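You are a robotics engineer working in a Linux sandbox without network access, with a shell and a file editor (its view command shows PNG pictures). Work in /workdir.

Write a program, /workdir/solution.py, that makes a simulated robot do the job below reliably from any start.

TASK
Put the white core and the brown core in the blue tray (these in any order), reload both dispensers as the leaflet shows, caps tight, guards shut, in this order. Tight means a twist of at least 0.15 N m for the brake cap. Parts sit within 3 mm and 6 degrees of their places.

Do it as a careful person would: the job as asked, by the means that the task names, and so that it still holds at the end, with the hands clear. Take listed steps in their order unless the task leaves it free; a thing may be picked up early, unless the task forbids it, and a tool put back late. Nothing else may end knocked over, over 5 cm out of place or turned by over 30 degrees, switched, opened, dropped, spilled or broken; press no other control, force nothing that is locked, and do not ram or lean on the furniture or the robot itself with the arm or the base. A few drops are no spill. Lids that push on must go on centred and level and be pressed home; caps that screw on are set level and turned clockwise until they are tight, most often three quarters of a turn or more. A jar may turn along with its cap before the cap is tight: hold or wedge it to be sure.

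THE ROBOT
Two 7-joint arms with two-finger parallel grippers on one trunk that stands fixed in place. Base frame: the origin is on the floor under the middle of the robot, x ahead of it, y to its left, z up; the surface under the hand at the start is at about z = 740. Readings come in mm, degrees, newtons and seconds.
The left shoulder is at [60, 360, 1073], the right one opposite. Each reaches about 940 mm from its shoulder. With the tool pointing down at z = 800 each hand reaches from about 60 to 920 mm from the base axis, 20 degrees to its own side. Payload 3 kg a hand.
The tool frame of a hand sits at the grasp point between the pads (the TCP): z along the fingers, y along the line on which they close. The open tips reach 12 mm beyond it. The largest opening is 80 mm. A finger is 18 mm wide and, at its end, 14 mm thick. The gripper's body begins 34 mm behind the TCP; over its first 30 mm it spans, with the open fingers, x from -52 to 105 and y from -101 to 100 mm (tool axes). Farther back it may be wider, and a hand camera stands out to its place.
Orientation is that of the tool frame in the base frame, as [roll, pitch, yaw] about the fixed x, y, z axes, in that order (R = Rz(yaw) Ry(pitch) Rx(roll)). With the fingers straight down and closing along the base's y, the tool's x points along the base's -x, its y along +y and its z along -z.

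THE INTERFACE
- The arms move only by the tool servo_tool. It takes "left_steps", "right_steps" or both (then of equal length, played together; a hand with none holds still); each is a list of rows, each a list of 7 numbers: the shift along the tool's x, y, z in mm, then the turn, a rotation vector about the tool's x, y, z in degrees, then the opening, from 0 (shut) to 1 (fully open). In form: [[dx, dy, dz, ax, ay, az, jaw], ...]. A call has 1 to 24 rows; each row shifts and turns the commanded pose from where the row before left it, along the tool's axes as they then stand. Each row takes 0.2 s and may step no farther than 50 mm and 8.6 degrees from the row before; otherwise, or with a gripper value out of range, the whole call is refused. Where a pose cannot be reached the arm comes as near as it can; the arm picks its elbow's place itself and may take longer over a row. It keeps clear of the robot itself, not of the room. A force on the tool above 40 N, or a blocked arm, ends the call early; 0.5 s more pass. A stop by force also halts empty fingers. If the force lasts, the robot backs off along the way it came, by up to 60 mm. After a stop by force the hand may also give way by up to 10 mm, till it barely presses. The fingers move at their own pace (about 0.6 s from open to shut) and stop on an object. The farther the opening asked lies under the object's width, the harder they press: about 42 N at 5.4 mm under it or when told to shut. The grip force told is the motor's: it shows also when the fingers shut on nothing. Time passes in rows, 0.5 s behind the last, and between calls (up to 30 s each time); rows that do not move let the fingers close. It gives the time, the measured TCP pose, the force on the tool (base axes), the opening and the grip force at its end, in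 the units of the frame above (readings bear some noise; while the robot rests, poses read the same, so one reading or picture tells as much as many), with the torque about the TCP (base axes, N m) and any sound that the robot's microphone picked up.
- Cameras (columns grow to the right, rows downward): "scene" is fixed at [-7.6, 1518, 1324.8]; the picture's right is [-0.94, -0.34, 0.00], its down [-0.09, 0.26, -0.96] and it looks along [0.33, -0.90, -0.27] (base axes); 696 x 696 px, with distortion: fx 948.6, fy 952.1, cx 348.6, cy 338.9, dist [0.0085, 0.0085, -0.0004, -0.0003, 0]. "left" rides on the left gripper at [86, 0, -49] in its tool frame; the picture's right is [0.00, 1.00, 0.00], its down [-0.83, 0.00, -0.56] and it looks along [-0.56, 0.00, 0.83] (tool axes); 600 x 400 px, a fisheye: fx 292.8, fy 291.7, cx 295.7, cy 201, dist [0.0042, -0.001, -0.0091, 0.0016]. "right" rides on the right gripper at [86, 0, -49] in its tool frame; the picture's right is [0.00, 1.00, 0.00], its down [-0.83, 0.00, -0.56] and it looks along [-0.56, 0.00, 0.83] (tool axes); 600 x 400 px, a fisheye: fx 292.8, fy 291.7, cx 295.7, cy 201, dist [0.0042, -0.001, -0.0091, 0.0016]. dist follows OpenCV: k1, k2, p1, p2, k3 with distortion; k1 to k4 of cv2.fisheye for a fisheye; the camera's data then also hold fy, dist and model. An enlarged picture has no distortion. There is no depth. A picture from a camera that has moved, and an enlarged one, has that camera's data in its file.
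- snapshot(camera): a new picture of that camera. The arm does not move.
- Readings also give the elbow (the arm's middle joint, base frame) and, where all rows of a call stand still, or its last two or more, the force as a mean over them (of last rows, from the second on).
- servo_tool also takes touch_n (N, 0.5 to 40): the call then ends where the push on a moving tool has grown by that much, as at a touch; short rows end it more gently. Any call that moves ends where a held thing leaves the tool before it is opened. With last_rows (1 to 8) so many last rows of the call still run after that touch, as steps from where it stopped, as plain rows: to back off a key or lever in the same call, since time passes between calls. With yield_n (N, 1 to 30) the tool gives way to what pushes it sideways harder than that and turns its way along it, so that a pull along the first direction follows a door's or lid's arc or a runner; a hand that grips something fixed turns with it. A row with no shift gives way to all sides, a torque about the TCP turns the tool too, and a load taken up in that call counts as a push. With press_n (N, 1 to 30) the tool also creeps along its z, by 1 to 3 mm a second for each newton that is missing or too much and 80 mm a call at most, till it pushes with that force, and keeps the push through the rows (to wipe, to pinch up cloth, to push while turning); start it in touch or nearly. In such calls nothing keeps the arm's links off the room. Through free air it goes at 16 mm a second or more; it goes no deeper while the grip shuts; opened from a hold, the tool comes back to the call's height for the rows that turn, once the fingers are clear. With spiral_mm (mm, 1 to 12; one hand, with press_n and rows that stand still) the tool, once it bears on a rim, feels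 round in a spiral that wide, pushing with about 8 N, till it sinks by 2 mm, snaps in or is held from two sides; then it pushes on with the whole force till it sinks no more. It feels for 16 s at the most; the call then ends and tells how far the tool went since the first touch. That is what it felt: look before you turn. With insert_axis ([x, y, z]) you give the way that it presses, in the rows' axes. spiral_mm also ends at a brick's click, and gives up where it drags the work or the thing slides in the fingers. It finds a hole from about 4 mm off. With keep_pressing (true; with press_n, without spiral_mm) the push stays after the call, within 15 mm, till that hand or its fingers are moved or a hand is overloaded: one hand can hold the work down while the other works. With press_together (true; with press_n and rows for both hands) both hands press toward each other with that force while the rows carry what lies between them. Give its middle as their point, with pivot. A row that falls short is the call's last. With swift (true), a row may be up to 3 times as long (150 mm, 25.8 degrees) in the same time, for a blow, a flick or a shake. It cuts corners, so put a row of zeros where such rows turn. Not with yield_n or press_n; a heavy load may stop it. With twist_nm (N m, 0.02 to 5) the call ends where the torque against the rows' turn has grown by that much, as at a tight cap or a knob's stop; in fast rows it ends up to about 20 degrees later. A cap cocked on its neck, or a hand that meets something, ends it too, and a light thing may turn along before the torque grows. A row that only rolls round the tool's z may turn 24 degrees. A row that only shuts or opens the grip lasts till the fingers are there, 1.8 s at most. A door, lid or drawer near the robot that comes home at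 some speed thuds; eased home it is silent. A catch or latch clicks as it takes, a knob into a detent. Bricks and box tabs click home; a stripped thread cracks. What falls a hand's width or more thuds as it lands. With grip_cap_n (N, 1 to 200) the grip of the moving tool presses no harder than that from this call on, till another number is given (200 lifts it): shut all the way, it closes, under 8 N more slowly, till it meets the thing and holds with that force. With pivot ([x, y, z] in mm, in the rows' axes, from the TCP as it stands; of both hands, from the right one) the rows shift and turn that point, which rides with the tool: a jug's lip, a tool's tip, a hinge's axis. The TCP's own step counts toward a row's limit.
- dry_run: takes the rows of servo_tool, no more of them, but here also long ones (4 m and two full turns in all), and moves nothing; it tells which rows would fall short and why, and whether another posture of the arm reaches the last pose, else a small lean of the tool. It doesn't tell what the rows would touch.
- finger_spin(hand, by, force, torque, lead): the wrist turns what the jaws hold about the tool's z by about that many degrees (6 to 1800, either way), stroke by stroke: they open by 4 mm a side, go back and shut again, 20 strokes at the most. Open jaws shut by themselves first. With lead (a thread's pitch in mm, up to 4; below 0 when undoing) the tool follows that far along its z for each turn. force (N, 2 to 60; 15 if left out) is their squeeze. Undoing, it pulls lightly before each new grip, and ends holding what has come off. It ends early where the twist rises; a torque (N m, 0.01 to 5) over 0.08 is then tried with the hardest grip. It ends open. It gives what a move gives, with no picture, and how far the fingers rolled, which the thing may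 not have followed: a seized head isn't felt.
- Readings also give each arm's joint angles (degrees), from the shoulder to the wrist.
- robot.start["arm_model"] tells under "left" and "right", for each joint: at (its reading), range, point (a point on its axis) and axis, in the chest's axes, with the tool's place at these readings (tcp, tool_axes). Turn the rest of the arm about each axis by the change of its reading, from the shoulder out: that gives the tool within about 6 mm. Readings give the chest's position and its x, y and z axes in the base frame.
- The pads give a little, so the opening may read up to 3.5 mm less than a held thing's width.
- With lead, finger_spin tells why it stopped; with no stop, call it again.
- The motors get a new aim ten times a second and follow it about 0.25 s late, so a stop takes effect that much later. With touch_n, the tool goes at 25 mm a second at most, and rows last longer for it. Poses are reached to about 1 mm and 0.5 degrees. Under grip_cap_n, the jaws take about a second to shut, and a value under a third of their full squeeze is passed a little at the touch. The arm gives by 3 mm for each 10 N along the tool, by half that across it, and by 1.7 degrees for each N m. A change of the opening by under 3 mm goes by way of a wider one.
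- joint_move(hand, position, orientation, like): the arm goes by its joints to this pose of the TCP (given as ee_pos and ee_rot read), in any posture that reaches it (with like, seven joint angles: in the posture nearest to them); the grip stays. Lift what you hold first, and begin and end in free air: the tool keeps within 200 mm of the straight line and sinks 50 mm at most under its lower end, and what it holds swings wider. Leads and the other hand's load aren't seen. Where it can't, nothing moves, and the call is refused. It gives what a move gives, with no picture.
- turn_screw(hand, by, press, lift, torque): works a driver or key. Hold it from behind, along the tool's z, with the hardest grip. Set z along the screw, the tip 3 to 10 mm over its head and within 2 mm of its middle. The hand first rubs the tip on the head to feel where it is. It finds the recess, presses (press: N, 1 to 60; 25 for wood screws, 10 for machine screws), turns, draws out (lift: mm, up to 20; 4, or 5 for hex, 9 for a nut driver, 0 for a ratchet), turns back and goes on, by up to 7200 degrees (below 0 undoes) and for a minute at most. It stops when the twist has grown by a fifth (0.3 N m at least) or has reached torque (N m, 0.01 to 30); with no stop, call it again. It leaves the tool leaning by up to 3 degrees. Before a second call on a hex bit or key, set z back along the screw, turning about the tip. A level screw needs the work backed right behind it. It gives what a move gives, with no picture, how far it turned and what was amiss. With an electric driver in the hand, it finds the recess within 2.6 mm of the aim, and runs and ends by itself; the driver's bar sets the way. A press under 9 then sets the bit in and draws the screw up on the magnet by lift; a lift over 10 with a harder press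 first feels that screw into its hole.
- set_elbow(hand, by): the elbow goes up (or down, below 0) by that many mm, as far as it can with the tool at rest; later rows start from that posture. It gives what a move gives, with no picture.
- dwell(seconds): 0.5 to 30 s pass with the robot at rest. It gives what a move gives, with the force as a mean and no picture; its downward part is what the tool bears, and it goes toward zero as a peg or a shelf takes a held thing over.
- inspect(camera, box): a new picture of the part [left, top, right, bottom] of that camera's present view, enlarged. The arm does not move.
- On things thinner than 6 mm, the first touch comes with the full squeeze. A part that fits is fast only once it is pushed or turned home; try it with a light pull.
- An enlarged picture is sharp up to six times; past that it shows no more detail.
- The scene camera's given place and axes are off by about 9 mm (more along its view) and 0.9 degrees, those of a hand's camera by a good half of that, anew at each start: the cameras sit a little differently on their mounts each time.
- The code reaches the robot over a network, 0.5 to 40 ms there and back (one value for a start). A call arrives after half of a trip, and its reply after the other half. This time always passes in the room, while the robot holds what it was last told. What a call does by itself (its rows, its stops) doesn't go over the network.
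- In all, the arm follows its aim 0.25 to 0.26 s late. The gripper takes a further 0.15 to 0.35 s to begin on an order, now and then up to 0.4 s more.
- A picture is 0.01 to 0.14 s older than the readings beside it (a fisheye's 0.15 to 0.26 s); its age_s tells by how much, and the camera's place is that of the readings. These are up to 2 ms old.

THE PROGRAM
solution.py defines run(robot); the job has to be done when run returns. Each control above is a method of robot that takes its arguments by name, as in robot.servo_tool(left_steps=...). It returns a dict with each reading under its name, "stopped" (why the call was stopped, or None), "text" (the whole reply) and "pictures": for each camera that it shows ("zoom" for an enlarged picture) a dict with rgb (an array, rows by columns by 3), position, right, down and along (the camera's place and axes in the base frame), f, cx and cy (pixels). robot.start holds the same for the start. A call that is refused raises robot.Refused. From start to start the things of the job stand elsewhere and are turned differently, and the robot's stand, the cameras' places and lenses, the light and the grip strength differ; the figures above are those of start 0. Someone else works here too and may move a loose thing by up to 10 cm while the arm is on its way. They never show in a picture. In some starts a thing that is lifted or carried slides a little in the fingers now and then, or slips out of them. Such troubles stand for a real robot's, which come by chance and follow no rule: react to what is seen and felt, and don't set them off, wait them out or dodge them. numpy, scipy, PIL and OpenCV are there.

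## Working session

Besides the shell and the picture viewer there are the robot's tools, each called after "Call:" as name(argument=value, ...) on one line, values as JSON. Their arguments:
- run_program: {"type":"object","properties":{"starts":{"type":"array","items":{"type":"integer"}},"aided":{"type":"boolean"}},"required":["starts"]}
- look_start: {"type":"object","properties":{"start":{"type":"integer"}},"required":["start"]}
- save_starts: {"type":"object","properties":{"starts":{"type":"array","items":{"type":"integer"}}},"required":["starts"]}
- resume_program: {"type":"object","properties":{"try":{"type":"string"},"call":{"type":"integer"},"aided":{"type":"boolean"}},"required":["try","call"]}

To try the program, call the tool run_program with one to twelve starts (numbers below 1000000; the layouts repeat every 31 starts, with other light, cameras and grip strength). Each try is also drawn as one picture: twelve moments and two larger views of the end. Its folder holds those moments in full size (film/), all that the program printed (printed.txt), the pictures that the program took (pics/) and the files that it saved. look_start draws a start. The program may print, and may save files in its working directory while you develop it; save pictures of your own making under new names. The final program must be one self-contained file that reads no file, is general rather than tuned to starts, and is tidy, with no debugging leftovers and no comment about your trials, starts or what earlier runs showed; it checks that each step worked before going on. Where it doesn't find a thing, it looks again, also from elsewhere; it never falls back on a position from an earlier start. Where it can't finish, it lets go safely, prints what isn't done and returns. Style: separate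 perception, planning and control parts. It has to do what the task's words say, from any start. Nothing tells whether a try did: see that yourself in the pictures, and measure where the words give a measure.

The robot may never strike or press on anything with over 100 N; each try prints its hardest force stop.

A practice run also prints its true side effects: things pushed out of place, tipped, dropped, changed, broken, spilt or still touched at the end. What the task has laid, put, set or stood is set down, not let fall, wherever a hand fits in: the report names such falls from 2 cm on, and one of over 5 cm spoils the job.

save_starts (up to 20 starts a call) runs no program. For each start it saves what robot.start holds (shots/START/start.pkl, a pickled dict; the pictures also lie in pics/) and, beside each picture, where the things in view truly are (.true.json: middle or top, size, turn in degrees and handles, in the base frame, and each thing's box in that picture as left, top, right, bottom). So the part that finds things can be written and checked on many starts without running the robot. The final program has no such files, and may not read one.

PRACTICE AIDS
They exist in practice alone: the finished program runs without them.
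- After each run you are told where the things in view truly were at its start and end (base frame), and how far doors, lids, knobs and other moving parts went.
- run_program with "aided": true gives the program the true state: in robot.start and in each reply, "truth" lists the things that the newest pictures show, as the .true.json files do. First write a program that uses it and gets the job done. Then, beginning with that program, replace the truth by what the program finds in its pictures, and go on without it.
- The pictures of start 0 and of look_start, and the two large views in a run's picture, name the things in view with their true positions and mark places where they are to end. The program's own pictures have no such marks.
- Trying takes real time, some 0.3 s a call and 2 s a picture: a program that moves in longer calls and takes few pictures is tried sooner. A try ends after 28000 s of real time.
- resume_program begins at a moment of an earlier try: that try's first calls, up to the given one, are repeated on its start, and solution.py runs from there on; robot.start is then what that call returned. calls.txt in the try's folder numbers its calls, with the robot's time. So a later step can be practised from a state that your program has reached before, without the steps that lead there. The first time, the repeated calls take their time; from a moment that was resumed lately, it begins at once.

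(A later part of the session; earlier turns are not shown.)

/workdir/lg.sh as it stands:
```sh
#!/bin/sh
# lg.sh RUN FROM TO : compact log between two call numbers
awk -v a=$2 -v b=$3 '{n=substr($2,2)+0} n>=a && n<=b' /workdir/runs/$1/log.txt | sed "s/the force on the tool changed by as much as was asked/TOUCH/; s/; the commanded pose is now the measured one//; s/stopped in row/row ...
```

View /workdir/runs/028_start4/film.png

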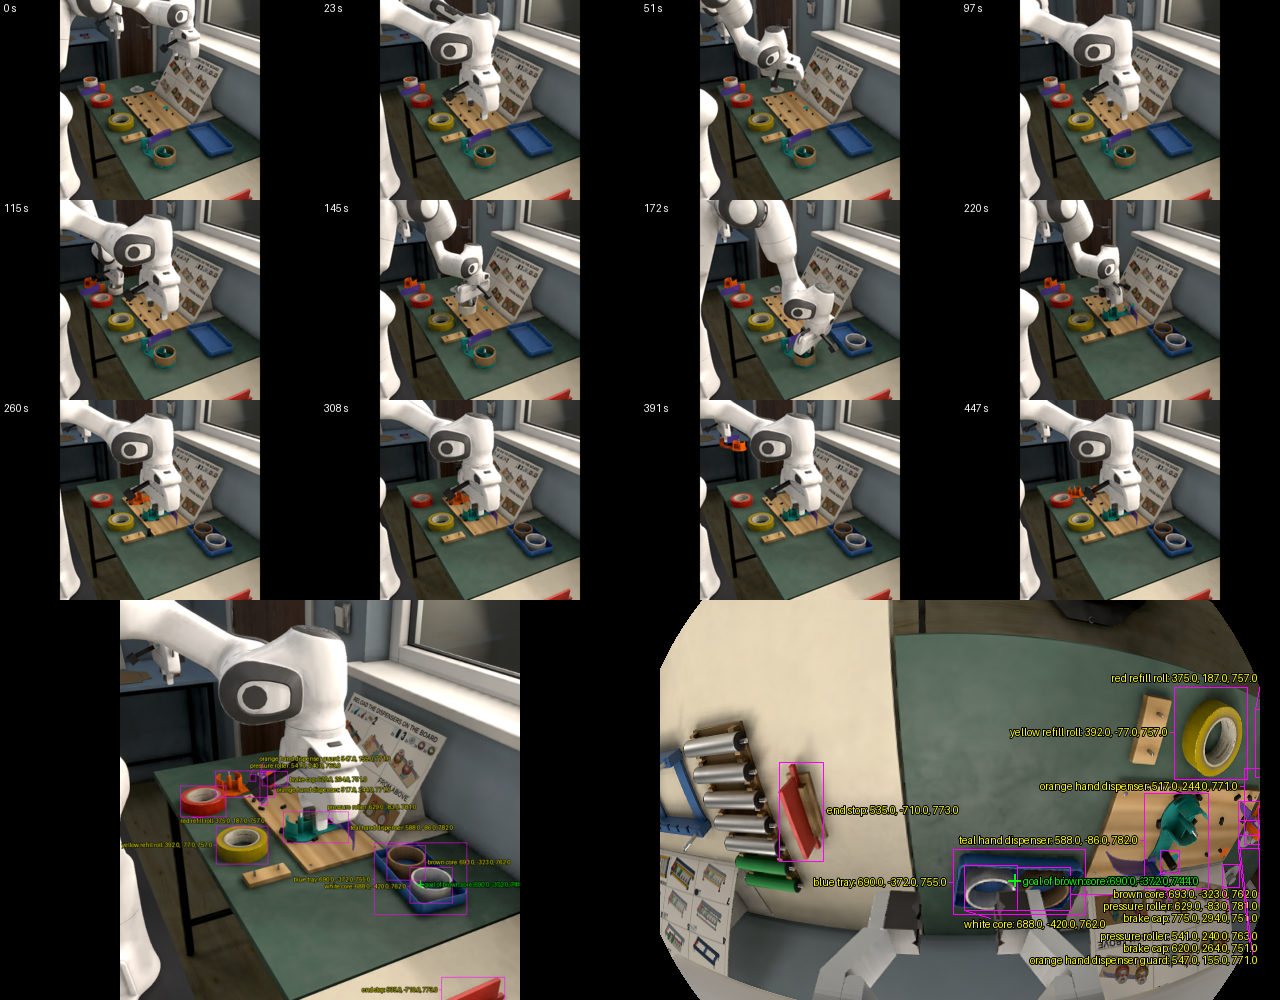

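```bash
cd /workdir && ./lg.sh 028_start4 131 200 200
```

```text
 255.4 #131 snap 32 left
 255.4 #131 guard the teal dispenser 63.4
 255.4 #131 see the orange dispenser: [544.6 105.4 751.2] yaw -0.5 tilt 0.0 guard 69 | err [-1.2 0. -5.8] true tilt 0 yaw err 0.5 moved [1.4 0.2 0. ]
 255.4 #131 = set_down True
 255.4 #131 PRINT Working on: a roller onto the teal dispenser
 255.4 #131 > carry the black roller its place on the pin
 255.4 #131 > pick the black roller [cost 1.5 spare 78 aside 0]
 259.8 #132 . L 14 [ 382.6 480.2 1029.3] [-180. 0. 179.8] F [-0.2 0.7 0. ] w 24.3 
 262.7 #133 . R 11 [ 473.6 -220.4 824. ] [-179.8 -0.3 -179.9] F [ 0.1 0.2 -0.1] w 28.0 
 262.7 #134 snap 33 right
 262.7 #134 see the black roller: [ 472.9 -220.1 739. ] yaw 0.0 tilt 0.0 | err [ 0.9 -0.1 -1. ] true tilt 0 moved [0.6 0. 0. ]
 263.7 #135 . R 2 [ 473.8 -219.4 821.1] [-179.9 -0.2 -179.9] F [-0.1 -0.9 -0.3] w 28.0 
 264.6 #136 . R 2 [ 473.3 -220.9 819.6] [-179.8 -0.2 -179.9] F [-0.9 -0.6 -0.5] w 28.0 
 265.6 #137 . R 2 [ 472.3 -220.3 819.7] [-179.9 -0.2 -179.9] F [-0.1 0.2 0.6] w 28.0 
 268.5 #138 . R 12 t4 [ 472. -220.3 768.6] [-179.8 -0.3 -179.9] F [ 0.2 0.6 -0.5] w 28.0 
 269.8 #139 . R 2 [ 472. -220.3 768.6] [-179.8 -0.3 -179.9] F [-0.4 0.1 0.8] w 15.8 
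 271.5 #140 . R 6 [ 471.2 -220.5 814.1] [-179.8 -0.3 -179.9] F [-0.1 -0.4 -0.1] w 15.8 
 271.5 #140 > set_down right its place on the pin
 275.9 #141 . R 18 [629.9 -84. 838.7] [179.9 0.3 -60.3] F [-0.6 -0.8 -0.6] w 15.8 
 276.9 #142 . R 2 t4 [630.3 -83.4 837.5] [179.5 0. -59.8] F [ 0.1 0.8 -0.2] w 15.8 
 276.9 #143 snap 34 right
 276.9 #143 in hand share 0.83 n 44 moved [-0. 0.6 -0.6] the black roller: [629.5 -82. 807.4] yaw 120.2 tilt 0.7 | err [-0.4 0.8 -1.6] true tilt 0
 276.9 #143 see the teal dispenser: [542.5 -85.3 751.2] yaw 0.1 tilt 0.0 guard 63 | err [-1.3 0.8 -5.8] true tilt 0 yaw err 0.1 moved [-0.5 -0.2 0. ]
 276.9 #143 > lower right [630. -82.6 793.4] its place on the pin 0
 277.9 #144 . R 2 [629.3 -83.3 831.4] [178.9 -0.7 -59.8] F [-0.2 0.1 -0.1] w 15.8 
 278.9 #145 . R 2 [629.8 -82.3 832.4] [179. -0.7 -59.8] F [ 0. -0.2 -0.9] w 15.8 
 280.9 #146 . R 13 t4 [629.7 -82.3 812.2] [178.9 -0.7 -59.8] F [-0.5 0.8 -1.9] w 15.7 row 7 TOUCH; the commanded pose now lies on the row's line, as far along as the tool got 
 282.8 #147 . R 7 t7 [629.4 -81.9 792.1] [178.9 -0.7 -59.8] F [0.7 0.6 0.8] w 15.7 row 7 TOUCH; the commanded pose now lies on the row's line, as far along as the tool got 
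 282.8 #147 = lower True
 284.1 #148 . R 2 [629.4 -81.9 792. ] [178.9 -0.7 -59.8] F [ 0. -0.2 0.2] w 26.8 
 285.6 #149 . R 5 [628.8 -81.8 832.7] [179. -0.7 -59.8] F [0. 0.7 0. ] w 26.8 
 287.6 #150 . R 6 [588.1 -50.6 923.9] [179.5 -9.8 -59.5] F [0. 0.3 0.3] w 26.8 
 287.6 #151 snap 35 right
 287.6 #151 guard the teal dispenser None
 287.6 #151 see the teal dispenser: [542. -85. 751.2] yaw 0.4 tilt 0.0 guard 63 | err [-1.8 1.3 -5.8] true tilt 0 yaw err 0.4 moved [-0.5 0.3 0. ]
 287.6 #151 see the black roller: [628.8 -80.5 763.2] yaw 120.6 tilt 0.0 | err [-0.2 2.5 0.2] true tilt 0 moved [-0.6 1.1 0. ]
 287.6 #151 = set_down True
 287.6 #151 PRINT Working on: a roller onto the orange dispenser
 287.6 #151 > carry the black roller its place on the pin
 287.6 #151 > pick the black roller [cost 1.9 spare 33 aside 0]
 293.0 #152 . R 19 [ 380.9 -480.2 1031.8] [-179.9 -0.4 -179.8] F [ 0.4 -0.6 0.7] w 26.8 
 297.7 #153 . L 20 [385.4 27.8 824.7] [-179.8 0. 41.9] F [-0.8 -0.2 1. ] w 27.5 
 297.7 #154 snap 36 left
 297.7 #154 see the black roller: [384.9 27.9 739. ] yaw 0.0 tilt 0.0 | err [-0.1 -0.1 -1. ] true tilt 0 moved [0.2 0.5 0. ]
 298.8 #155 . L 2 [385.5 27.9 821.6] [-179.8 0. 42. ] F [ 0.3 -0.1 0.2] w 27.5 
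 301.7 #156 . L 12 t4 [386.1 28.1 769.5] [-179.8 0. 42. ] F [ 0. 0.2 -0.4] w 27.5 
 302.8 #157 . L 2 [386.1 28.1 769.5] [-179.8 0. 41.5] F [0.4 0. 0.4] w 16.3 
 304.5 #158 . L 6 [386.1 28.8 814.5] [-179.8 0. 41.5] F [ 0.2 -0.7 -0.2] w 16.3 
 304.5 #158 > set_down left its place on the pin
 308.4 #159 . L 15 [632.3 107.5 841.8] [179.8 -0.1 125.2] F [ 0.5 0.2 -0.8] w 16.3 
 309.4 #160 . L 2 t4 [632.7 107.7 839.5] [179.8 -0.1 125.2] F [-0.6 -0.4 0.4] w 16.3 
 309.4 #161 snap 37 left
 309.4 #161 in hand share 0.59 n 34 moved [1.2 1.8 0.8] the black roller: [634.5 108.8 809.8] yaw 83.3 tilt 4.5 | err [ 0.5 0.9 -1.2] true tilt 1
 309.4 #161 see the orange dispenser: [545.1 105.5 751.2] yaw -0.5 tilt 0.0 guard 69 | err [-0.7 0.1 -5.8] true tilt 0 yaw err 0.5 moved [0.5 0.1 0. ]
 309.4 #161 > lower left [631.8 108.8 793. ] its place on the pin 0
 310.7 #162 . L 2 [633.1 107. 832.5] [-175.9 0.7 125.2] F [ 0.1 -0.4 0.2] w 16.3 
 311.7 #163 . L 2 [632.5 108.6 832.4] [-175.9 0.7 125.2] F [-0.2 0.7 -0.1] w 16.3 
 312.9 #164 . L 13 t4 [632.8 109.3 825. ] [-175.9 0.7 125.2] F [ 0.9 1.3 -0.4] w 16.3 row 4 TOUCH; the commanded pose now lies on the row's line, as far along as the tool got 
 313.9 #165 . L 2 [631.5 108.3 834.4] [-175.9 0.7 125.2] F [ 0.1 -0.6 0.5] w 16.3 
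 314.8 #166 . L 2 [632.4 107.8 832.5] [-175.9 0.7 125.2] F [0.8 1.1 0.2] w 16.3 
 315.9 #167 . L 13 t4 [632.2 107.6 827.1] [-175.9 0.7 125.2] F [-0.4 -0.4 -0.4] w 16.3 row 3 TOUCH; the commanded pose now lies on the row's line, as far along as the tool got 
 316.9 #168 . L 2 [632. 107.9 834.4] [-175.9 0.7 125.2] F [-0.2 0. -0.2] w 16.3 
 317.8 #169 . L 2 [630.8 109.5 832.4] [-175.9 0.7 125.2] F [-0.5 0.4 0.3] w 16.3 
 318.9 #170 . L 13 t4 [630.7 109.5 827. ] [-175.9 0.7 125.2] F [-0.9 0. -0.1] w 16.3 row 3 TOUCH; the commanded pose now lies on the row's line, as far along as the tool got 
 319.9 #171 . L 2 [630.9 109.6 833.8] [-175.9 0.7 125.2] F [-0.4 0.1 0.6] w 16.3 
 320.8 #172 . L 2 [632.4 109.1 831.8] [-175.9 0.7 125.2] F [-0.5 0.7 -0.4] w 16.3 
 322.9 #173 . L 13 t4 [633. 109.1 808.1] [-176. 0.7 125.2] F [ 0.1 -0.1 -0.6] w 16.3 row 8 TOUCH; the commanded pose now lies on the row's line, as far along as the tool got 
 324.0 #174 . L 6 t7 [633.3 109.5 806.6] [-176. 0.7 125.2] F [ 0.2 0.6 -1. ] w 16.3 row 3 TOUCH; the commanded pose now lies on the row's line, as far along as the tool got 
 325.4 #175 . L 4 [633.5 109.1 834.3] [-176. 0.7 125.2] F [-0.7 0.6 -0.6] w 16.3 
 326.3 #176 . L 2 [631.2 107.1 833. ] [-176. 0.7 125.2] F [ 0.5 0.1 -0.9] w 16.3 
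 327.2 #177 . L 2 [630.6 107.5 832.2] [-176. 0.7 125.2] F [-0.1 -0.2 -1.7] w 16.3 
 329.1 #178 . L 13 t4 [631.8 107.7 813.6] [-176. 0.7 125.2] F [-0.1 0.5 -0.8] w 16.3 row 7 TOUCH; the commanded pose now lies on the row's line, as far along as the tool got 
 330.2 #179 . L 7 t7 [631. 107.1 813.2] [-176. 0.8 125.2] F [ 0.1 -0.7 0.5] w 16.3 row 3 TOUCH; the commanded pose now lies on the row's line, as far along as the tool got 
 331.6 #180 . L 4 [631. 108. 832.9] [-176. 0.7 125.2] F [ 0.3 0. -0.4] w 16.3 
 332.5 #181 . L 2 [633.3 106.6 831. ] [-176. 0.7 125.2] F [-0.1 -0.1 -2. ] w 16.3 
 334.6 #182 . L 13 t4 [634. 105.8 806.9] [-176. 0.7 125.2] F [ 0.3 -0.5 0.2] w 16.3 row 8 TOUCH; the commanded pose now lies on the row's line, as far along as the tool got 
 335.9 #183 . L 6 t7 [634.9 106.2 801.1] [-176. 0.7 125.2] F [1. 0. 0.1] w 16.3 row 4 TOUCH; the commanded pose now lies on the row's line, as far along as the tool got 
 337.4 #184 . L 5 [634.1 107.1 832.5] [-176. 0.7 125.2] F [ 0. -0.3 -0.6] w 16.3 
 338.4 #185 . L 2 [630.1 110.8 830.6] [-176. 0.7 125.2] F [-0.6 0.3 -1.2] w 16.3 
 340.9 #186 . L 13 t4 [631.8 110.8 800.7] [-175.9 0.7 125.2] F [0.4 0.9 0.1] w 16.3 row 10 TOUCH; the commanded pose now lies on the row's line, as far along as the tool got 
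 341.9 #187 . L 4 t7 [632. 110.5 800.7] [-175.9 0.7 125.2] F [-0.6 -0.1 2.5] w 16.3 row 2 TOUCH; the commanded pose now lies on the row's line, as far along as the tool got 
 343.4 #188 . L 5 [630.8 110.2 832.9] [-176. 0.7 125.2] F [1. 0.9 0.5] w 16.3 
 343.4 #188 = lower False
 345.2 #189 . L 4 [632.4 107.9 840.5] [-175.6 0.6 131.1] F [ 0.3 -0.2 -1.1] w 16.3 
 346.1 #190 . L 2 t4 [632.7 107.9 838.5] [-175.6 0.6 131.1] F [ 0. -0.1 -0.4] w 16.3 
 346.1 #191 snap 38 left
 346.1 #191 in hand share 0.47 n 28 moved [ 1. -4. -2.] the black roller: [633.9 103.4 806.7] yaw 89.4 tilt 9.9 | err [-0.3 -0.8 -3.5] true tilt 4
 346.1 #191 see the orange dispenser: NONE 
 352.6 #192 . L 20 [562.7 97.5 981.4] [180. -9.7 8.9] F [ 0.2 -0.5 -1.1] w 16.3 
 352.6 #193 snap 39 left
 356.7 #194 . L 16 [595.9 75. 981. ] [180. -10. 108.3] F [-0.4 -0.8 -0.2] w 16.3 
 356.7 #195 snap 40 left
 360.9 #196 . L 16 [610.8 111.6 981.3] [ 179.9 -10.3 -151.5] F [-0.5 -0.5 -0.8] w 16.3 
 360.9 #197 snap 41 left
 360.9 #197 guard the teal dispenser 66.1
 360.9 #197 see the orange dispenser: NONE 
 366.0 #198 . L 10 [438.7 114.6 997. ] [-179.9 -20. 179.6] F [-0.1 0.1 -1.3] w 16.3 
 366.0 #199 snap 42 left
 369.2 #200 . L 12 [438.8 355.1 996. ] [-179.9 -20. 179.7] F [ 0.4 -0.9 -1.1] w 16.3 
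```

```bash
cd /workdir && grep -nE "PRINT|> carry|! |in hand|= lower" runs/028_start0/log.txt | cut -c1-200 | head -120
```

```text
54:  66.7 #38   PRINT Working on: the white core into the tray
55:  66.7 #38   > carry the white core the tray
69: 118.6 #48     in hand share 0.84 n 117 moved [2.6 0.9 0.4] the white core: [ 650.3 -490.1  781.2] yaw -19.4 tilt 0.4 | err [ 1.2  1.  -1.8] true tilt 1
74: 122.5 #50      = lower True
82: 127.4 #54   PRINT Working on: the brown core into the tray
83: 127.4 #54   > carry the brown core the tray
97: 145.7 #64     in hand share 0.87 n 142 moved [-0.2  0.4 -0. ] the brown core: [ 641.2 -394.6  778.4] yaw 46.1 tilt 1.0 | err [-0.1  1.5 -1.6] true tilt 1
103: 150.2 #66      = lower True
112: 155.6 #70   PRINT Working on: the teal dispenser into its nest
113: 155.6 #70   > carry the teal dispenser its nest
127: 178.8 #80     in hand share 0.87 n 154 moved [-0.2 -1.   1.3] the teal dispenser: [ 641.8 -135.1  771. ] yaw 0.1 tilt 0.1 guard 70 | err [-1.  -1.1 -6. ] true tilt 0 yaw err 0.1
134: 185.1 #85      = lower True
141: 189.9 #89   PRINT Working on: the orange dispenser into its nest
142: 189.9 #89   > carry the orange dispenser its nest
157: 214.0 #100    in hand share 0.82 n 142 moved [-0.2 -0.   0.6] the orange dispenser: [643.3  55.8 771.3] yaw 0.2 tilt 0.2 guard 70 | err [ 0.5 -0.1 -6.8] true tilt 0 yaw err 0.2
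161: 216.8 #102     = lower True
169: 221.4 #106  PRINT Working on: a roller onto the teal dispenser
170: 221.4 #106  > carry the black roller its place on the pin
201: 278.4 #130    in hand share 1.00 n 63 moved [-1.2 -0.3 -3. ] the black roller: [518.6 116.  747. ] yaw 6.1 tilt 0.3 | err [-0.4 -0.1 -3. ] true tilt 1
207: 282.5 #134     = lower True
214: 287.1 #138  > carry the black roller its place on the pin
229: 311.6 #149    in hand share 1.00 n 53 moved [-1.3  0.4  0.8] the black roller: [ 728.3 -127.9  809.6] yaw 120.5 tilt 0.4 | err [-1.9  1.1 -2.4] true tilt 0
235: 316.8 #152     = lower True
244: 322.1 #156  PRINT Working on: a roller onto the orange dispenser
245: 322.1 #156  > carry the black roller its place on the pin
258: 345.6 #165    ! set_down Dropped it slipped out of the fingers
259: 345.6 #165   ! carry Dropped it slipped out of the fingers
260: 345.6 #165  PRINT Trouble: it slipped out of the fingers
272: 360.0 #172  > carry the black roller its place on the pin
277: 366.6 #174    ! pick Trouble things are not where they were
278: 366.6 #174   ! carry Trouble things are not where they were
279: 366.6 #174  PRINT Trouble: things are not where they were
281: 366.6 #174  > carry the black roller its place on the pin
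295: 383.2 #184    in hand share 0.90 n 55 moved [ 1.7 -2.2 -7.7] the black roller: [731.9  55.8 800.6] yaw 41.4 tilt 1.3 | err [ 1.  -0.6 -3.4] true tilt 1
304: 391.9 #190     = lower True
312: 396.8 #194  PRINT Working on: the red roll onto the teal dispenser
313: 396.8 #194  > carry the red roll its place on the hub
330: 425.3 #207    in hand share 0.94 n 211 moved [-1.8  1.3 -0.3] the red roll: [ 641.9 -135.4  809.4] yaw -161.8 tilt 0.3 | err [-0.1  0.6 -2.1] true tilt 0
348: 448.9 #216    in hand share 0.98 n 223 moved [ 0.1 -0.4  0.1] the red roll: [495.9  -0.5 750.8] yaw -0.2 tilt 0.4 | err [-0.1 -0.4 -1.7] true tilt 0
353: 452.1 #219     = lower True
360: 456.8 #223  > carry the red roll its place on the hub
375: 477.2 #234    in hand share 0.88 n 209 moved [ 1.1  0.4 -0.1] the red roll: [ 642.1 -135.1  808.6] yaw 12.2 tilt 0.6 | err [ 1.1  1.1 -1.9] true tilt 0
391: 499.1 #244    in hand share 0.83 n 199 moved [ 0.2  0.  -0.1] the red roll: [ 643.  -134.6  808.4] yaw 18.0 tilt 0.0 | err [ 1.   1.4 -2.1] true tilt 0
407: 521.5 #254    in hand share 0.79 n 193 moved [-0.6 -0.2 -0.6] the red roll: [ 641.3 -134.   808.8] yaw 29.7 tilt 1.5 | err [ 0.7  1.2 -2.7] true tilt 1
419: 533.9 #260    ! set_down Trouble it does not go into its place on the hub
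420: 533.9 #260   ! carry Trouble it does not go into its place on the hub
421: 533.9 #260  PRINT Trouble: it does not go into its place on the hub
428: 547.3 #264    in hand share 0.98 n 198 moved [-0.3  0.  -0.2] the red roll: [494.2   1.  750.2] yaw 0.2 tilt 0.3 | err [ 1.3  1.1 -2.3] true tilt 0
433: 550.4 #267     = lower True
440: 555.0 #271  > carry the red roll its place on the hub
453: 570.6 #280    in hand share 0.84 n 201 moved [2.3 0.8 0.2] the red roll: [ 646.3 -134.   810.1] yaw -28.9 tilt 0.7 | err [ 1.2  1.2 -1.4] true tilt 1
468: 589.2 #289    in hand share 0.82 n 200 moved [-0.3 -0.  -0.1] the red roll: [ 643.5 -133.5  811.8] yaw 150.1 tilt 0.1 | err [-1.5 -1.6 -1.7] true tilt 0
475: 594.3 #292     = lower True
485: 599.0 #296  PRINT Working on: the yellow roll onto the orange dispenser
486: 599.0 #296  > carry the yellow roll its place on the hub
501: 620.9 #307    in hand share 0.88 n 207 moved [ 0.1  0.9 -0.3] the yellow roll: [640.5  56.5 807.8] yaw 36.0 tilt 0.4 | err [ 1.5  1.6 -2.7] true tilt 0
516: 639.9 #316    in hand share 0.73 n 176 moved [-0.1 -0.2  0. ] the yellow roll: [639.6  55.6 807.8] yaw -150.0 tilt 0.3 | err [-0.5 -1.3 -1.7] true tilt 1
524: 646.2 #320     = lower True
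534: 650.9 #324  PRINT Working on: a cap onto the teal dispenser
535: 650.9 #324  > carry the grey cap its place on the stud
552: 677.5 #337    in hand share 0.74 n 93 moved [ 0.3 -0.1 -0.1] the grey cap: [ 640.4 -135.1  822.1] yaw -52.3 tilt 0.4 | err [-0.5  0.8 -1.4] true tilt 0
571: 699.7 #346    in hand share 0.82 n 102 moved [ 0.1  0.  -0.1] the grey cap: [ 643.1 -133.8  823.4] yaw -59.5 tilt 0.4 | err [-0.9  1.2 -2.1] true tilt 0
588: 726.2 #356    in hand share 0.78 n 98 moved [-0.  -0.1  0.3] the grey cap: [ 643.2 -134.4  823.5] yaw -47.1 tilt 0.2 | err [-0.8  0.6 -2. ] true tilt 0
603: 745.1 #363    ! set_down Trouble it does not go into its place on the stud
604: 745.1 #363   ! carry Trouble it does not go into its place on the stud
605: 745.1 #363  PRINT Trouble: it does not go into its place on the stud
611: 756.9 #366    in hand share 0.94 n 116 moved [ 0.2  0.1 -0.4] the grey cap: [508.8 -19.7 750.9] yaw 0.3 tilt 0.9 | err [-1.   0.3 -1.6] true tilt 1
616: 760.1 #369     = lower True
623: 764.7 #373  > carry the grey cap its place on the stud
639: 786.8 #385    in hand share 0.81 n 102 moved [-0.6  1.1  0.4] the grey cap: [ 642.1 -133.   825.5] yaw 1.1 tilt 0.2 | err [ 0.2  1.  -2. ] true tilt 0
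659: 808.0 #395    in hand share 0.80 n 101 moved [ 0.1 -0.  -0. ] the grey cap: [ 642.4 -134.   824.2] yaw 1.2 tilt 0.3 | err [ 0.4  1.1 -1.3] true tilt 0
676: 828.9 #405    in hand share 0.80 n 102 moved [ 0.   0.  -0.1] the grey cap: [ 642.4 -134.5  825.6] yaw 0.8 tilt 0.6 | err [ 0.3  1.6 -1.9] true tilt 1
689: 841.5 #411    ! set_down Trouble it does not go into its place on the stud
690: 841.5 #411   ! carry Trouble it does not go into its place on the stud
691: 841.5 #411  PRINT Trouble: it does not go into its place on the stud
698: 853.7 #415    in hand share 0.88 n 112 moved [ 0.1  0.  -0.1] the grey cap: [ 511.6 -136.4  751.2] yaw 0.5 tilt 1.0 | err [ 0.5  0.8 -2.3] true tilt 1
704: 857.8 #419     = lower True
711: 862.3 #423  > carry the grey cap its place on the stud
725: 877.4 #433    in hand share 0.84 n 107 moved [-0.4  1.1  0.3] the grey cap: [ 643.5 -131.3  824.2] yaw 1.2 tilt 0.4 | err [ 0.6  0.7 -1.3] true tilt 0
743: 900.0 #444    in hand share 0.80 n 103 moved [ 0.   0.  -0.1] the grey cap: [ 642.5 -137.7  825. ] yaw 0.4 tilt 0.3 | err [ 0.5  1.3 -1.5] true tilt 0
760: 921.3 #454    in hand share 0.80 n 102 moved [ 0. -0. -0.] the grey cap: [ 643.4 -137.5  824.9] yaw 1.0 tilt 0.3 | err [ 0.4  1.5 -1.6] true tilt 0
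773: 933.6 #460    ! set_down Trouble it does not go into its place on the stud
774: 933.6 #460   ! carry Trouble it does not go into its place on the stud
775: 933.6 #460  PRINT Trouble: it does not go into its place on the stud
782: 945.8 #464    in hand share 0.91 n 117 moved [ 0.2  0.1 -0.1] the grey cap: [ 510.6 -137.8  752.1] yaw 0.2 tilt 0.7 | err [ 0.5  1.3 -1.4] true tilt 1
788: 949.9 #468     = lower True
795: 954.7 #472  > carry the grey cap its place on the stud
808: 968.8 #481    in hand share 0.81 n 100 moved [-0.4  1.   0.4] the grey cap: [ 639.7 -134.1  823.6] yaw 0.5 tilt 0.6 | err [ 0.8  0.9 -1.9] true tilt 0
825: 989.8 #491    in hand share 0.81 n 100 moved [ 0.1 -0.   0. ] the grey cap: [ 641.8 -134.4  823.2] yaw 1.3 tilt 0.2 | err [ 0.8  1.5 -1.3] true tilt 0
841:1010.8 #500    in hand share 0.80 n 99 moved [ 0.1  0.  -0. ] the grey cap: [ 641.5 -135.4  824.7] yaw 1.5 tilt 0.0 | err [ 0.5  0.6 -1.8] true tilt 0
855:1022.6 #506    ! set_down Trouble it does not go into its place on the stud
856:1022.6 #506   ! carry Trouble it does not go into its place on the stud
857:1022.6 #506  PRINT Trouble: it does not go into its place on the stud
864:1036.5 #510    in hand share 0.93 n 115 moved [ 0.2  0.1 -0.2] the grey cap: [ 509.7 -136.1  750.5] yaw 0.6 tilt 0.2 | err [ 0.7  0.9 -2. ] true tilt 0
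870:1040.7 #514     = lower True
877:1045.1 #518  > carry the grey cap its place on the stud
890:1059.2 #527    in hand share 0.86 n 107 moved [-0.5  1.1  0.3] the grey cap: [ 642.  -131.4  823.7] yaw 1.4 tilt 0.5 | err [ 0.1  0.6 -1.8] true tilt 0
906:1080.2 #536    in hand share 0.83 n 104 moved [ 0.1  0.  -0. ] the grey cap: [ 642.5 -130.8  824. ] yaw 1.6 tilt 0.1 | err [ 0.5  1.2 -1.5] true tilt 0
923:1102.4 #546    in hand share 0.81 n 100 moved [ 0.1 -0.   0. ] the grey cap: [ 643.5 -131.8  824.5] yaw 1.8 tilt 0.2 | err [ 0.4  1.2 -2. ] true tilt 0
936:1114.4 #552    ! set_down Trouble it does not go into its place on the stud
937:1114.4 #552   ! carry Trouble it does not go into its place on the stud
938:1114.4 #552  PRINT Trouble: it does not go into its place on the stud
945:1126.4 #556    in hand share 0.90 n 113 moved [ 0.   0.  -0.2] the grey cap: [ 510.1 -135.3  751.5] yaw 1.4 tilt 0.5 | err [ 0.2  0.7 -2. ] true tilt 0
949:1128.7 #558     = lower True
956:1133.4 #562  > carry the grey cap its place on the stud
968:1145.3 #570    ! set_down Dropped it slipped out of the fingers
969:1145.3 #570   ! carry Dropped it slipped out of the fingers
970:1145.3 #570  PRINT Trouble: it slipped out of the fingers
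982:1157.3 #577  > carry the grey cap its place on the stud
998:1179.1 #589    in hand share 0.42 n 69 moved [-10.9   0.8   7.6] the grey cap: [ 629.4 -134.2  842.7] yaw 0.8 tilt 18.2 | err [ 4.   0.8 14.6] true tilt 68
1044:1225.9 #627     = lower False
1048:1232.6 #630    in hand share 0.39 n 64 moved [-11.5   0.7  11. ] the grey cap: [ 634.1 -133.8  834.9] yaw -0.0 tilt 13.2 | err [ 1.7  1.5 15.1] true tilt 73
1064:1253.7 #639    in hand share 0.42 n 65 moved [-8.8  0.2 12.3] the grey cap: [ 638.2 -133.8  836.6] yaw 0.3 tilt 7.0 | err [ 3.4  0.9 16. ] true tilt 76
1077:1265.9 #645    ! set_down Trouble it does not go into its place on the stud
1078:1265.9 #645   ! carry Trouble it does not go into its place on the stud
1079:1265.9 #645  PRINT Trouble: it does not go into its place on the stud
1087:1278.7 #650    in hand share 0.39 n 63 moved [-10.4   1.4   8.6] the grey cap: [ 501.6 -132.   800.3] yaw 0.1 tilt 16.8 | err [ 3.9  1.2 13.3] true tilt 72
1090:1280.8 #651     ! lower Trouble the right arm was stopped (stopped in row 6 (right hand): the force on the tool passed its limit at 53 N (the readings are from after the stop); the commanded pose
1091:1280.8 #651    ! set_down Trouble the right arm was stopped (stopped in row 6 (right hand): the force on the tool passed its limit at 53 N (the readings are from after the stop); the commanded po
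1106:1293.5 #659  > carry the grey cap its place on the stud
```

View /workdir/runs/028_start0/film.png

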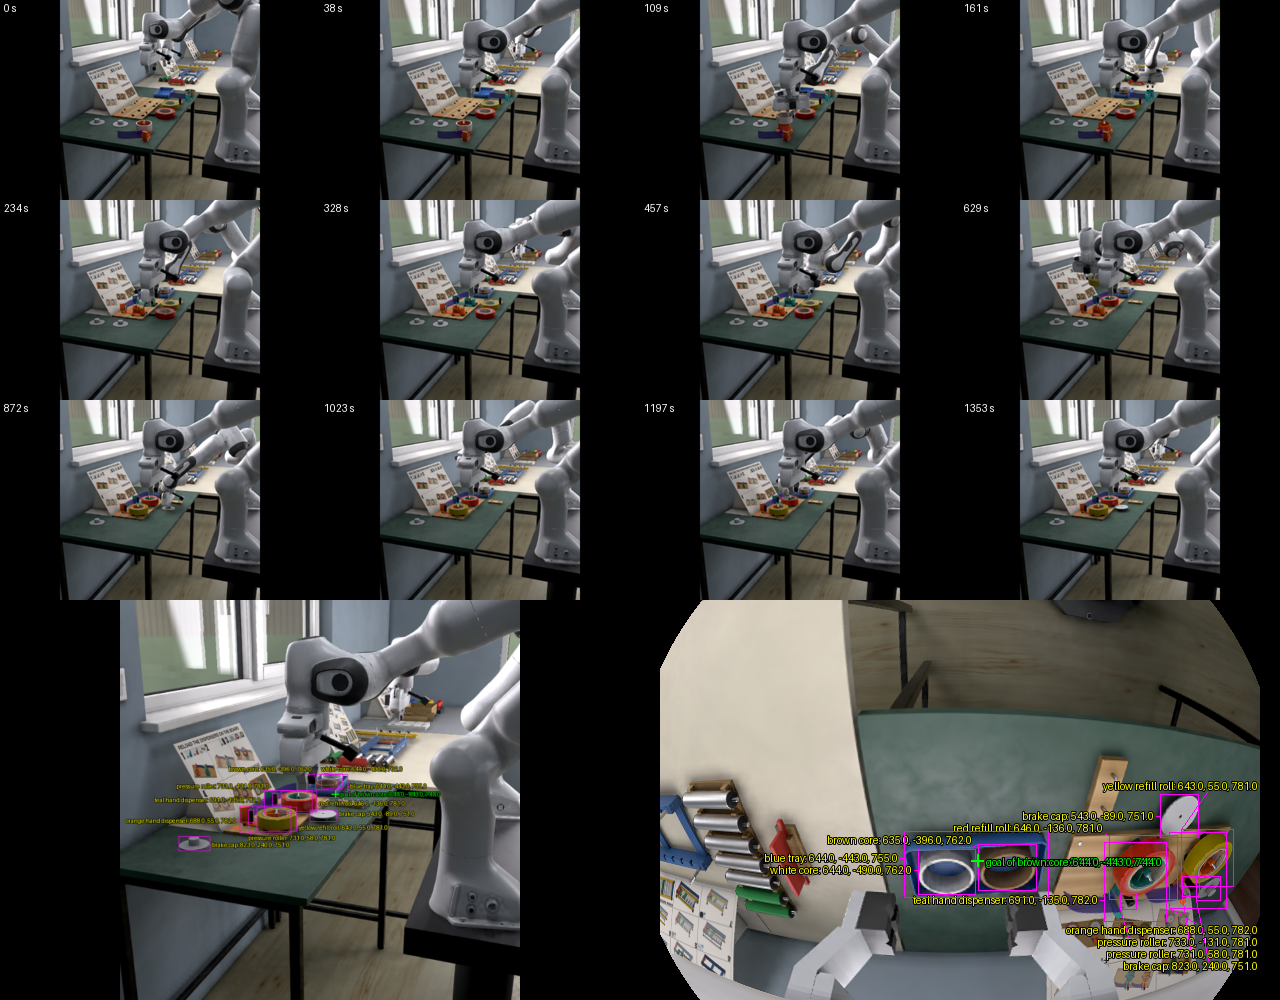

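```bash
cd /workdir && ./lg.sh 028_start0 204 216 190; echo ......; ./lg.sh 028_start0 334 356 190
```

```text
 423.4 #204 . R 24 [641.2 -87. 847.3] [-179.8 -10. -179.3] F [ 0. 0.2 -2.3] w 22.8 
 424.4 #205 . R 2 [640.9 -87.2 840. ] [ 180. -10.1 -179.8] F [ 0.5 0. -2.1] w 22.8 
 425.3 #206 . R 2 t4 [641.9 -87.7 838.3] [ 180. -10.1 -179.8] F [-0.4 -0.3 -2.5] w 22.8 
 425.3 #207 snap 45 right
 425.3 #207 in hand share 0.94 n 211 moved [-1.8 1.3 -0.3] the red roll: [ 641.9 -135.4 809.4] yaw -161.8 tilt 0.3 | err [-0.1 0.6 -2.1] true tilt 0
 425.3 #207 see the teal dispenser: NONE 
 429.6 #208 . R 10 [ 705.3 -155.4 980.5] [179.9 -9.7 144.4] F [ 0.6 -0.6 -2.6] w 22.8 
 429.6 #209 snap 46 right
 433.9 #210 . R 16 [ 696.9 -117.5 980.6] [ 179.8 -10.1 -115.5] F [-0.6 -0.1 -2.3] w 22.8 
 433.9 #211 snap 47 right
 437.9 #212 . R 16 [ 660.5 -134.8 981.5] [-179.9 -10. -15.9] F [-0.1 -0.7 -2.2] w 22.8 
 437.9 #213 snap 48 right
 437.9 #213 guard the teal dispenser 65.3
 437.9 #213 guard the orange dispenser 73.5
 437.9 #213 see the teal dispenser: [ 642. -134.3 750.2] yaw 0.1 tilt 0.0 guard 65 | err [-1.8 -0.2 -6.8] true tilt 0 yaw err 0.1 
 437.9 #213 SEE-OTHER the black roller: [ 728.7 -130.5 762.2] yaw 120.3 tilt 0.0 | err [-0.3 -0.5 -0.8] true tilt 0 moved [-0.1 0. 0. ]
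 437.9 #213 cpu 3.5
 437.9 #213 = set_down False
 437.9 #213 > set_down right a free place
 445.6 #214 . R 14 [479.8 -44.2 838.4] [179.8 -9.9 -18.1] F [-0.2 0.9 -2.2] w 22.8 
 448.9 #215 . R 14 t4 [480.9 -45.3 779.8] [179.8 -10. -18.1] F [ 0.1 -0.7 -2. ] w 22.8 
 448.9 #216 snap 49 right
 448.9 #216 in hand share 0.98 n 223 moved [ 0.1 -0.4 0.1] the red roll: [495.9 -0.5 750.8] yaw -0.2 tilt 0.4 | err [-0.1 -0.4 -1.7] true tilt 0
 448.9 #216 > lower right [479. -43. 766.7] a free place 0
......
 672.0 #334 . L 6 [682.2 219. 798.8] [ 180. 0. -168.] F [-0.3 -0.1 -0.5] w 29.1 
 672.0 #334 > set_down left its place on the stud
 676.4 #335 . L 17 [ 640. -135.4 845.4] [-179.9 -0.2 139.6] F [-0.1 -0.5 0.2] w 29.1 
 677.5 #336 . L 3 t4 [ 639.7 -134.7 839.5] [180. -0.2 139.7] F [ 0.3 -0.2 -0.1] w 29.1 
 677.5 #337 snap 81 left
 677.5 #337 in hand share 0.74 n 93 moved [ 0.3 -0.1 -0.1] the grey cap: [ 640.4 -135.1 822.1] yaw -52.3 tilt 0.4 | err [-0.5 0.8 -1.4] true tilt 0
 677.5 #337 see the teal dispenser: NONE 
 684.2 #338 . L 22 [ 657.3 -137.6 978.4] [-179.8 -9.6 -3.4] F [-0.6 -0.1 -0.7] w 29.1 
 684.2 #339 snap 82 left
 688.5 #340 . L 17 [ 681.7 -125.5 980.7] [-179.9 0. 96. ] F [-0.2 0.3 -0.3] w 29.1 
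 688.5 #341 snap 83 left
 692.6 #342 . L 16 [ 670.4 -143.1 981.5] [ 180. -0.1 -164. ] F [ 0.1 -0.1 0.6] w 29.1 
 692.6 #343 snap 84 left
 692.6 #343 guard the teal dispenser 64.7
 692.6 #343 guard the orange dispenser 73.2
 692.6 #343 see the teal dispenser: [ 642.8 -133.8 750.2] yaw 0.2 tilt 0.0 guard 65 | err [ 0. 0.3 -6.8] true tilt 0 yaw err 0.2 
 692.6 #343 SEE-OTHER the orange dispenser: [644.7 56.8 750.2] yaw -1.0 tilt 0.0 guard 73 | err [ 0.9 1. -6.8] true tilt 0 yaw err 0.0 moved [3.6 3.5 0. ]
 692.6 #343 SEE-OTHER the red roll: [ 645.1 -131.7 762.2] yaw 150.4 tilt 0.0 | err [ 3.1 1.3 -1.3] true tilt 0 moved [3. 2.2 0. ]
 692.6 #343 SEE-OTHER the yellow roll: [647. 58.5 762.2] yaw -150.4 tilt 0.0 | err [ 4. 3.5 -1.3] true tilt 0 moved [3.7 3.4 0. ]
 692.6 #343 SEE-OTHER the black roller: [732.7 58.2 762.2] yaw 40.7 tilt 0.0 | err [ 1.7 0.2 -0.8] true tilt 0 moved [3.7 0.7 0. ]
 692.6 #343 SEE-OTHER the black roller: [ 729.5 -129.9 762.2] yaw 120.3 tilt 0.0 | err [ 0.5 0.1 -0.8] true tilt 0 moved [3.1 0.4 0. ]
 698.5 #344 . L 11 [ 642.4 -132.6 848.9] [179.9 -0.2 132.5] F [-0.1 -0.1 0.3] w 29.1 
 699.7 #345 . L 3 t4 [ 642.3 -133.3 840.8] [179.9 -0.3 132.5] F [ 0. -0.5 -1.2] w 29.1 
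 699.7 #346 snap 85 left
 699.7 #346 in hand share 0.82 n 102 moved [ 0.1 0. -0.1] the grey cap: [ 643.1 -133.8 823.4] yaw -59.5 tilt 0.4 | err [-0.9 1.2 -2.1] true tilt 0
 699.7 #346 see the teal dispenser: NONE 
 705.9 #347 . L 21 [ 660.4 -135.7 981. ] [-179.8 -9.8 -3.3] F [ 0. 0.5 -0.9] w 29.1 
 705.9 #348 snap 86 left
 710.2 #349 . L 17 [ 685.3 -124.6 980.9] [-179.7 -0.3 96.2] F [-0.5 -0.2 -1.1] w 29.1 
 710.2 #350 snap 87 left
 716.0 #351 . L 24 [628. -71. 980.9] [ 179.7 -9.2 -126.1] F [-0.2 0. 1.6] w 29.1 
 717.9 #352 . L 6 [ 698.1 -115.9 979.6] [ 179.9 -9.8 -118.6] F [ 0.5 -0.3 -0.8] w 29.1 
 717.9 #353 snap 88 left
 717.9 #353 guard the teal dispenser 64.4
 717.9 #353 guard the orange dispenser 73.4
 717.9 #353 see the teal dispenser: [ 642.7 -134.4 750.2] yaw 0.5 tilt 0.0 guard 64 | err [-0.1 0. -6.8] true tilt 0 yaw err 0.5 
 717.9 #353 SEE-OTHER the red roll: [ 645. -132.2 762.2] yaw 150.8 tilt 0.0 | err [ 3. 0.8 -1.3] true tilt 0 moved [-0.1 -0.5 0. ]
 717.9 #353 SEE-OTHER the black roller: [ 729.4 -130. 762.2] yaw 120.7 tilt 0.0 | err [ 0.4 0. -0.8] true tilt 0 moved [-0.1 -0. 0. ]
 725.0 #354 . L 16 [ 642.3 -133. 848. ] [180. -0.1 144.9] F [ 0.2 -0.2 -1. ] w 29.1 
 726.2 #355 . L 3 t4 [ 642.4 -134. 840.7] [180. -0.1 144.9] F [ 0.3 0.2 -0.7] w 29.1 
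 726.2 #356 snap 89 left
 726.2 #356 in hand share 0.78 n 98 moved [-0. -0.1 0.3] the grey cap: [ 643.2 -134.4 823.5] yaw -47.1 tilt 0.2 | err [-0.8 0.6 -2. ] true tilt 0
 726.2 #356 see the teal dispenser: NONE 
```

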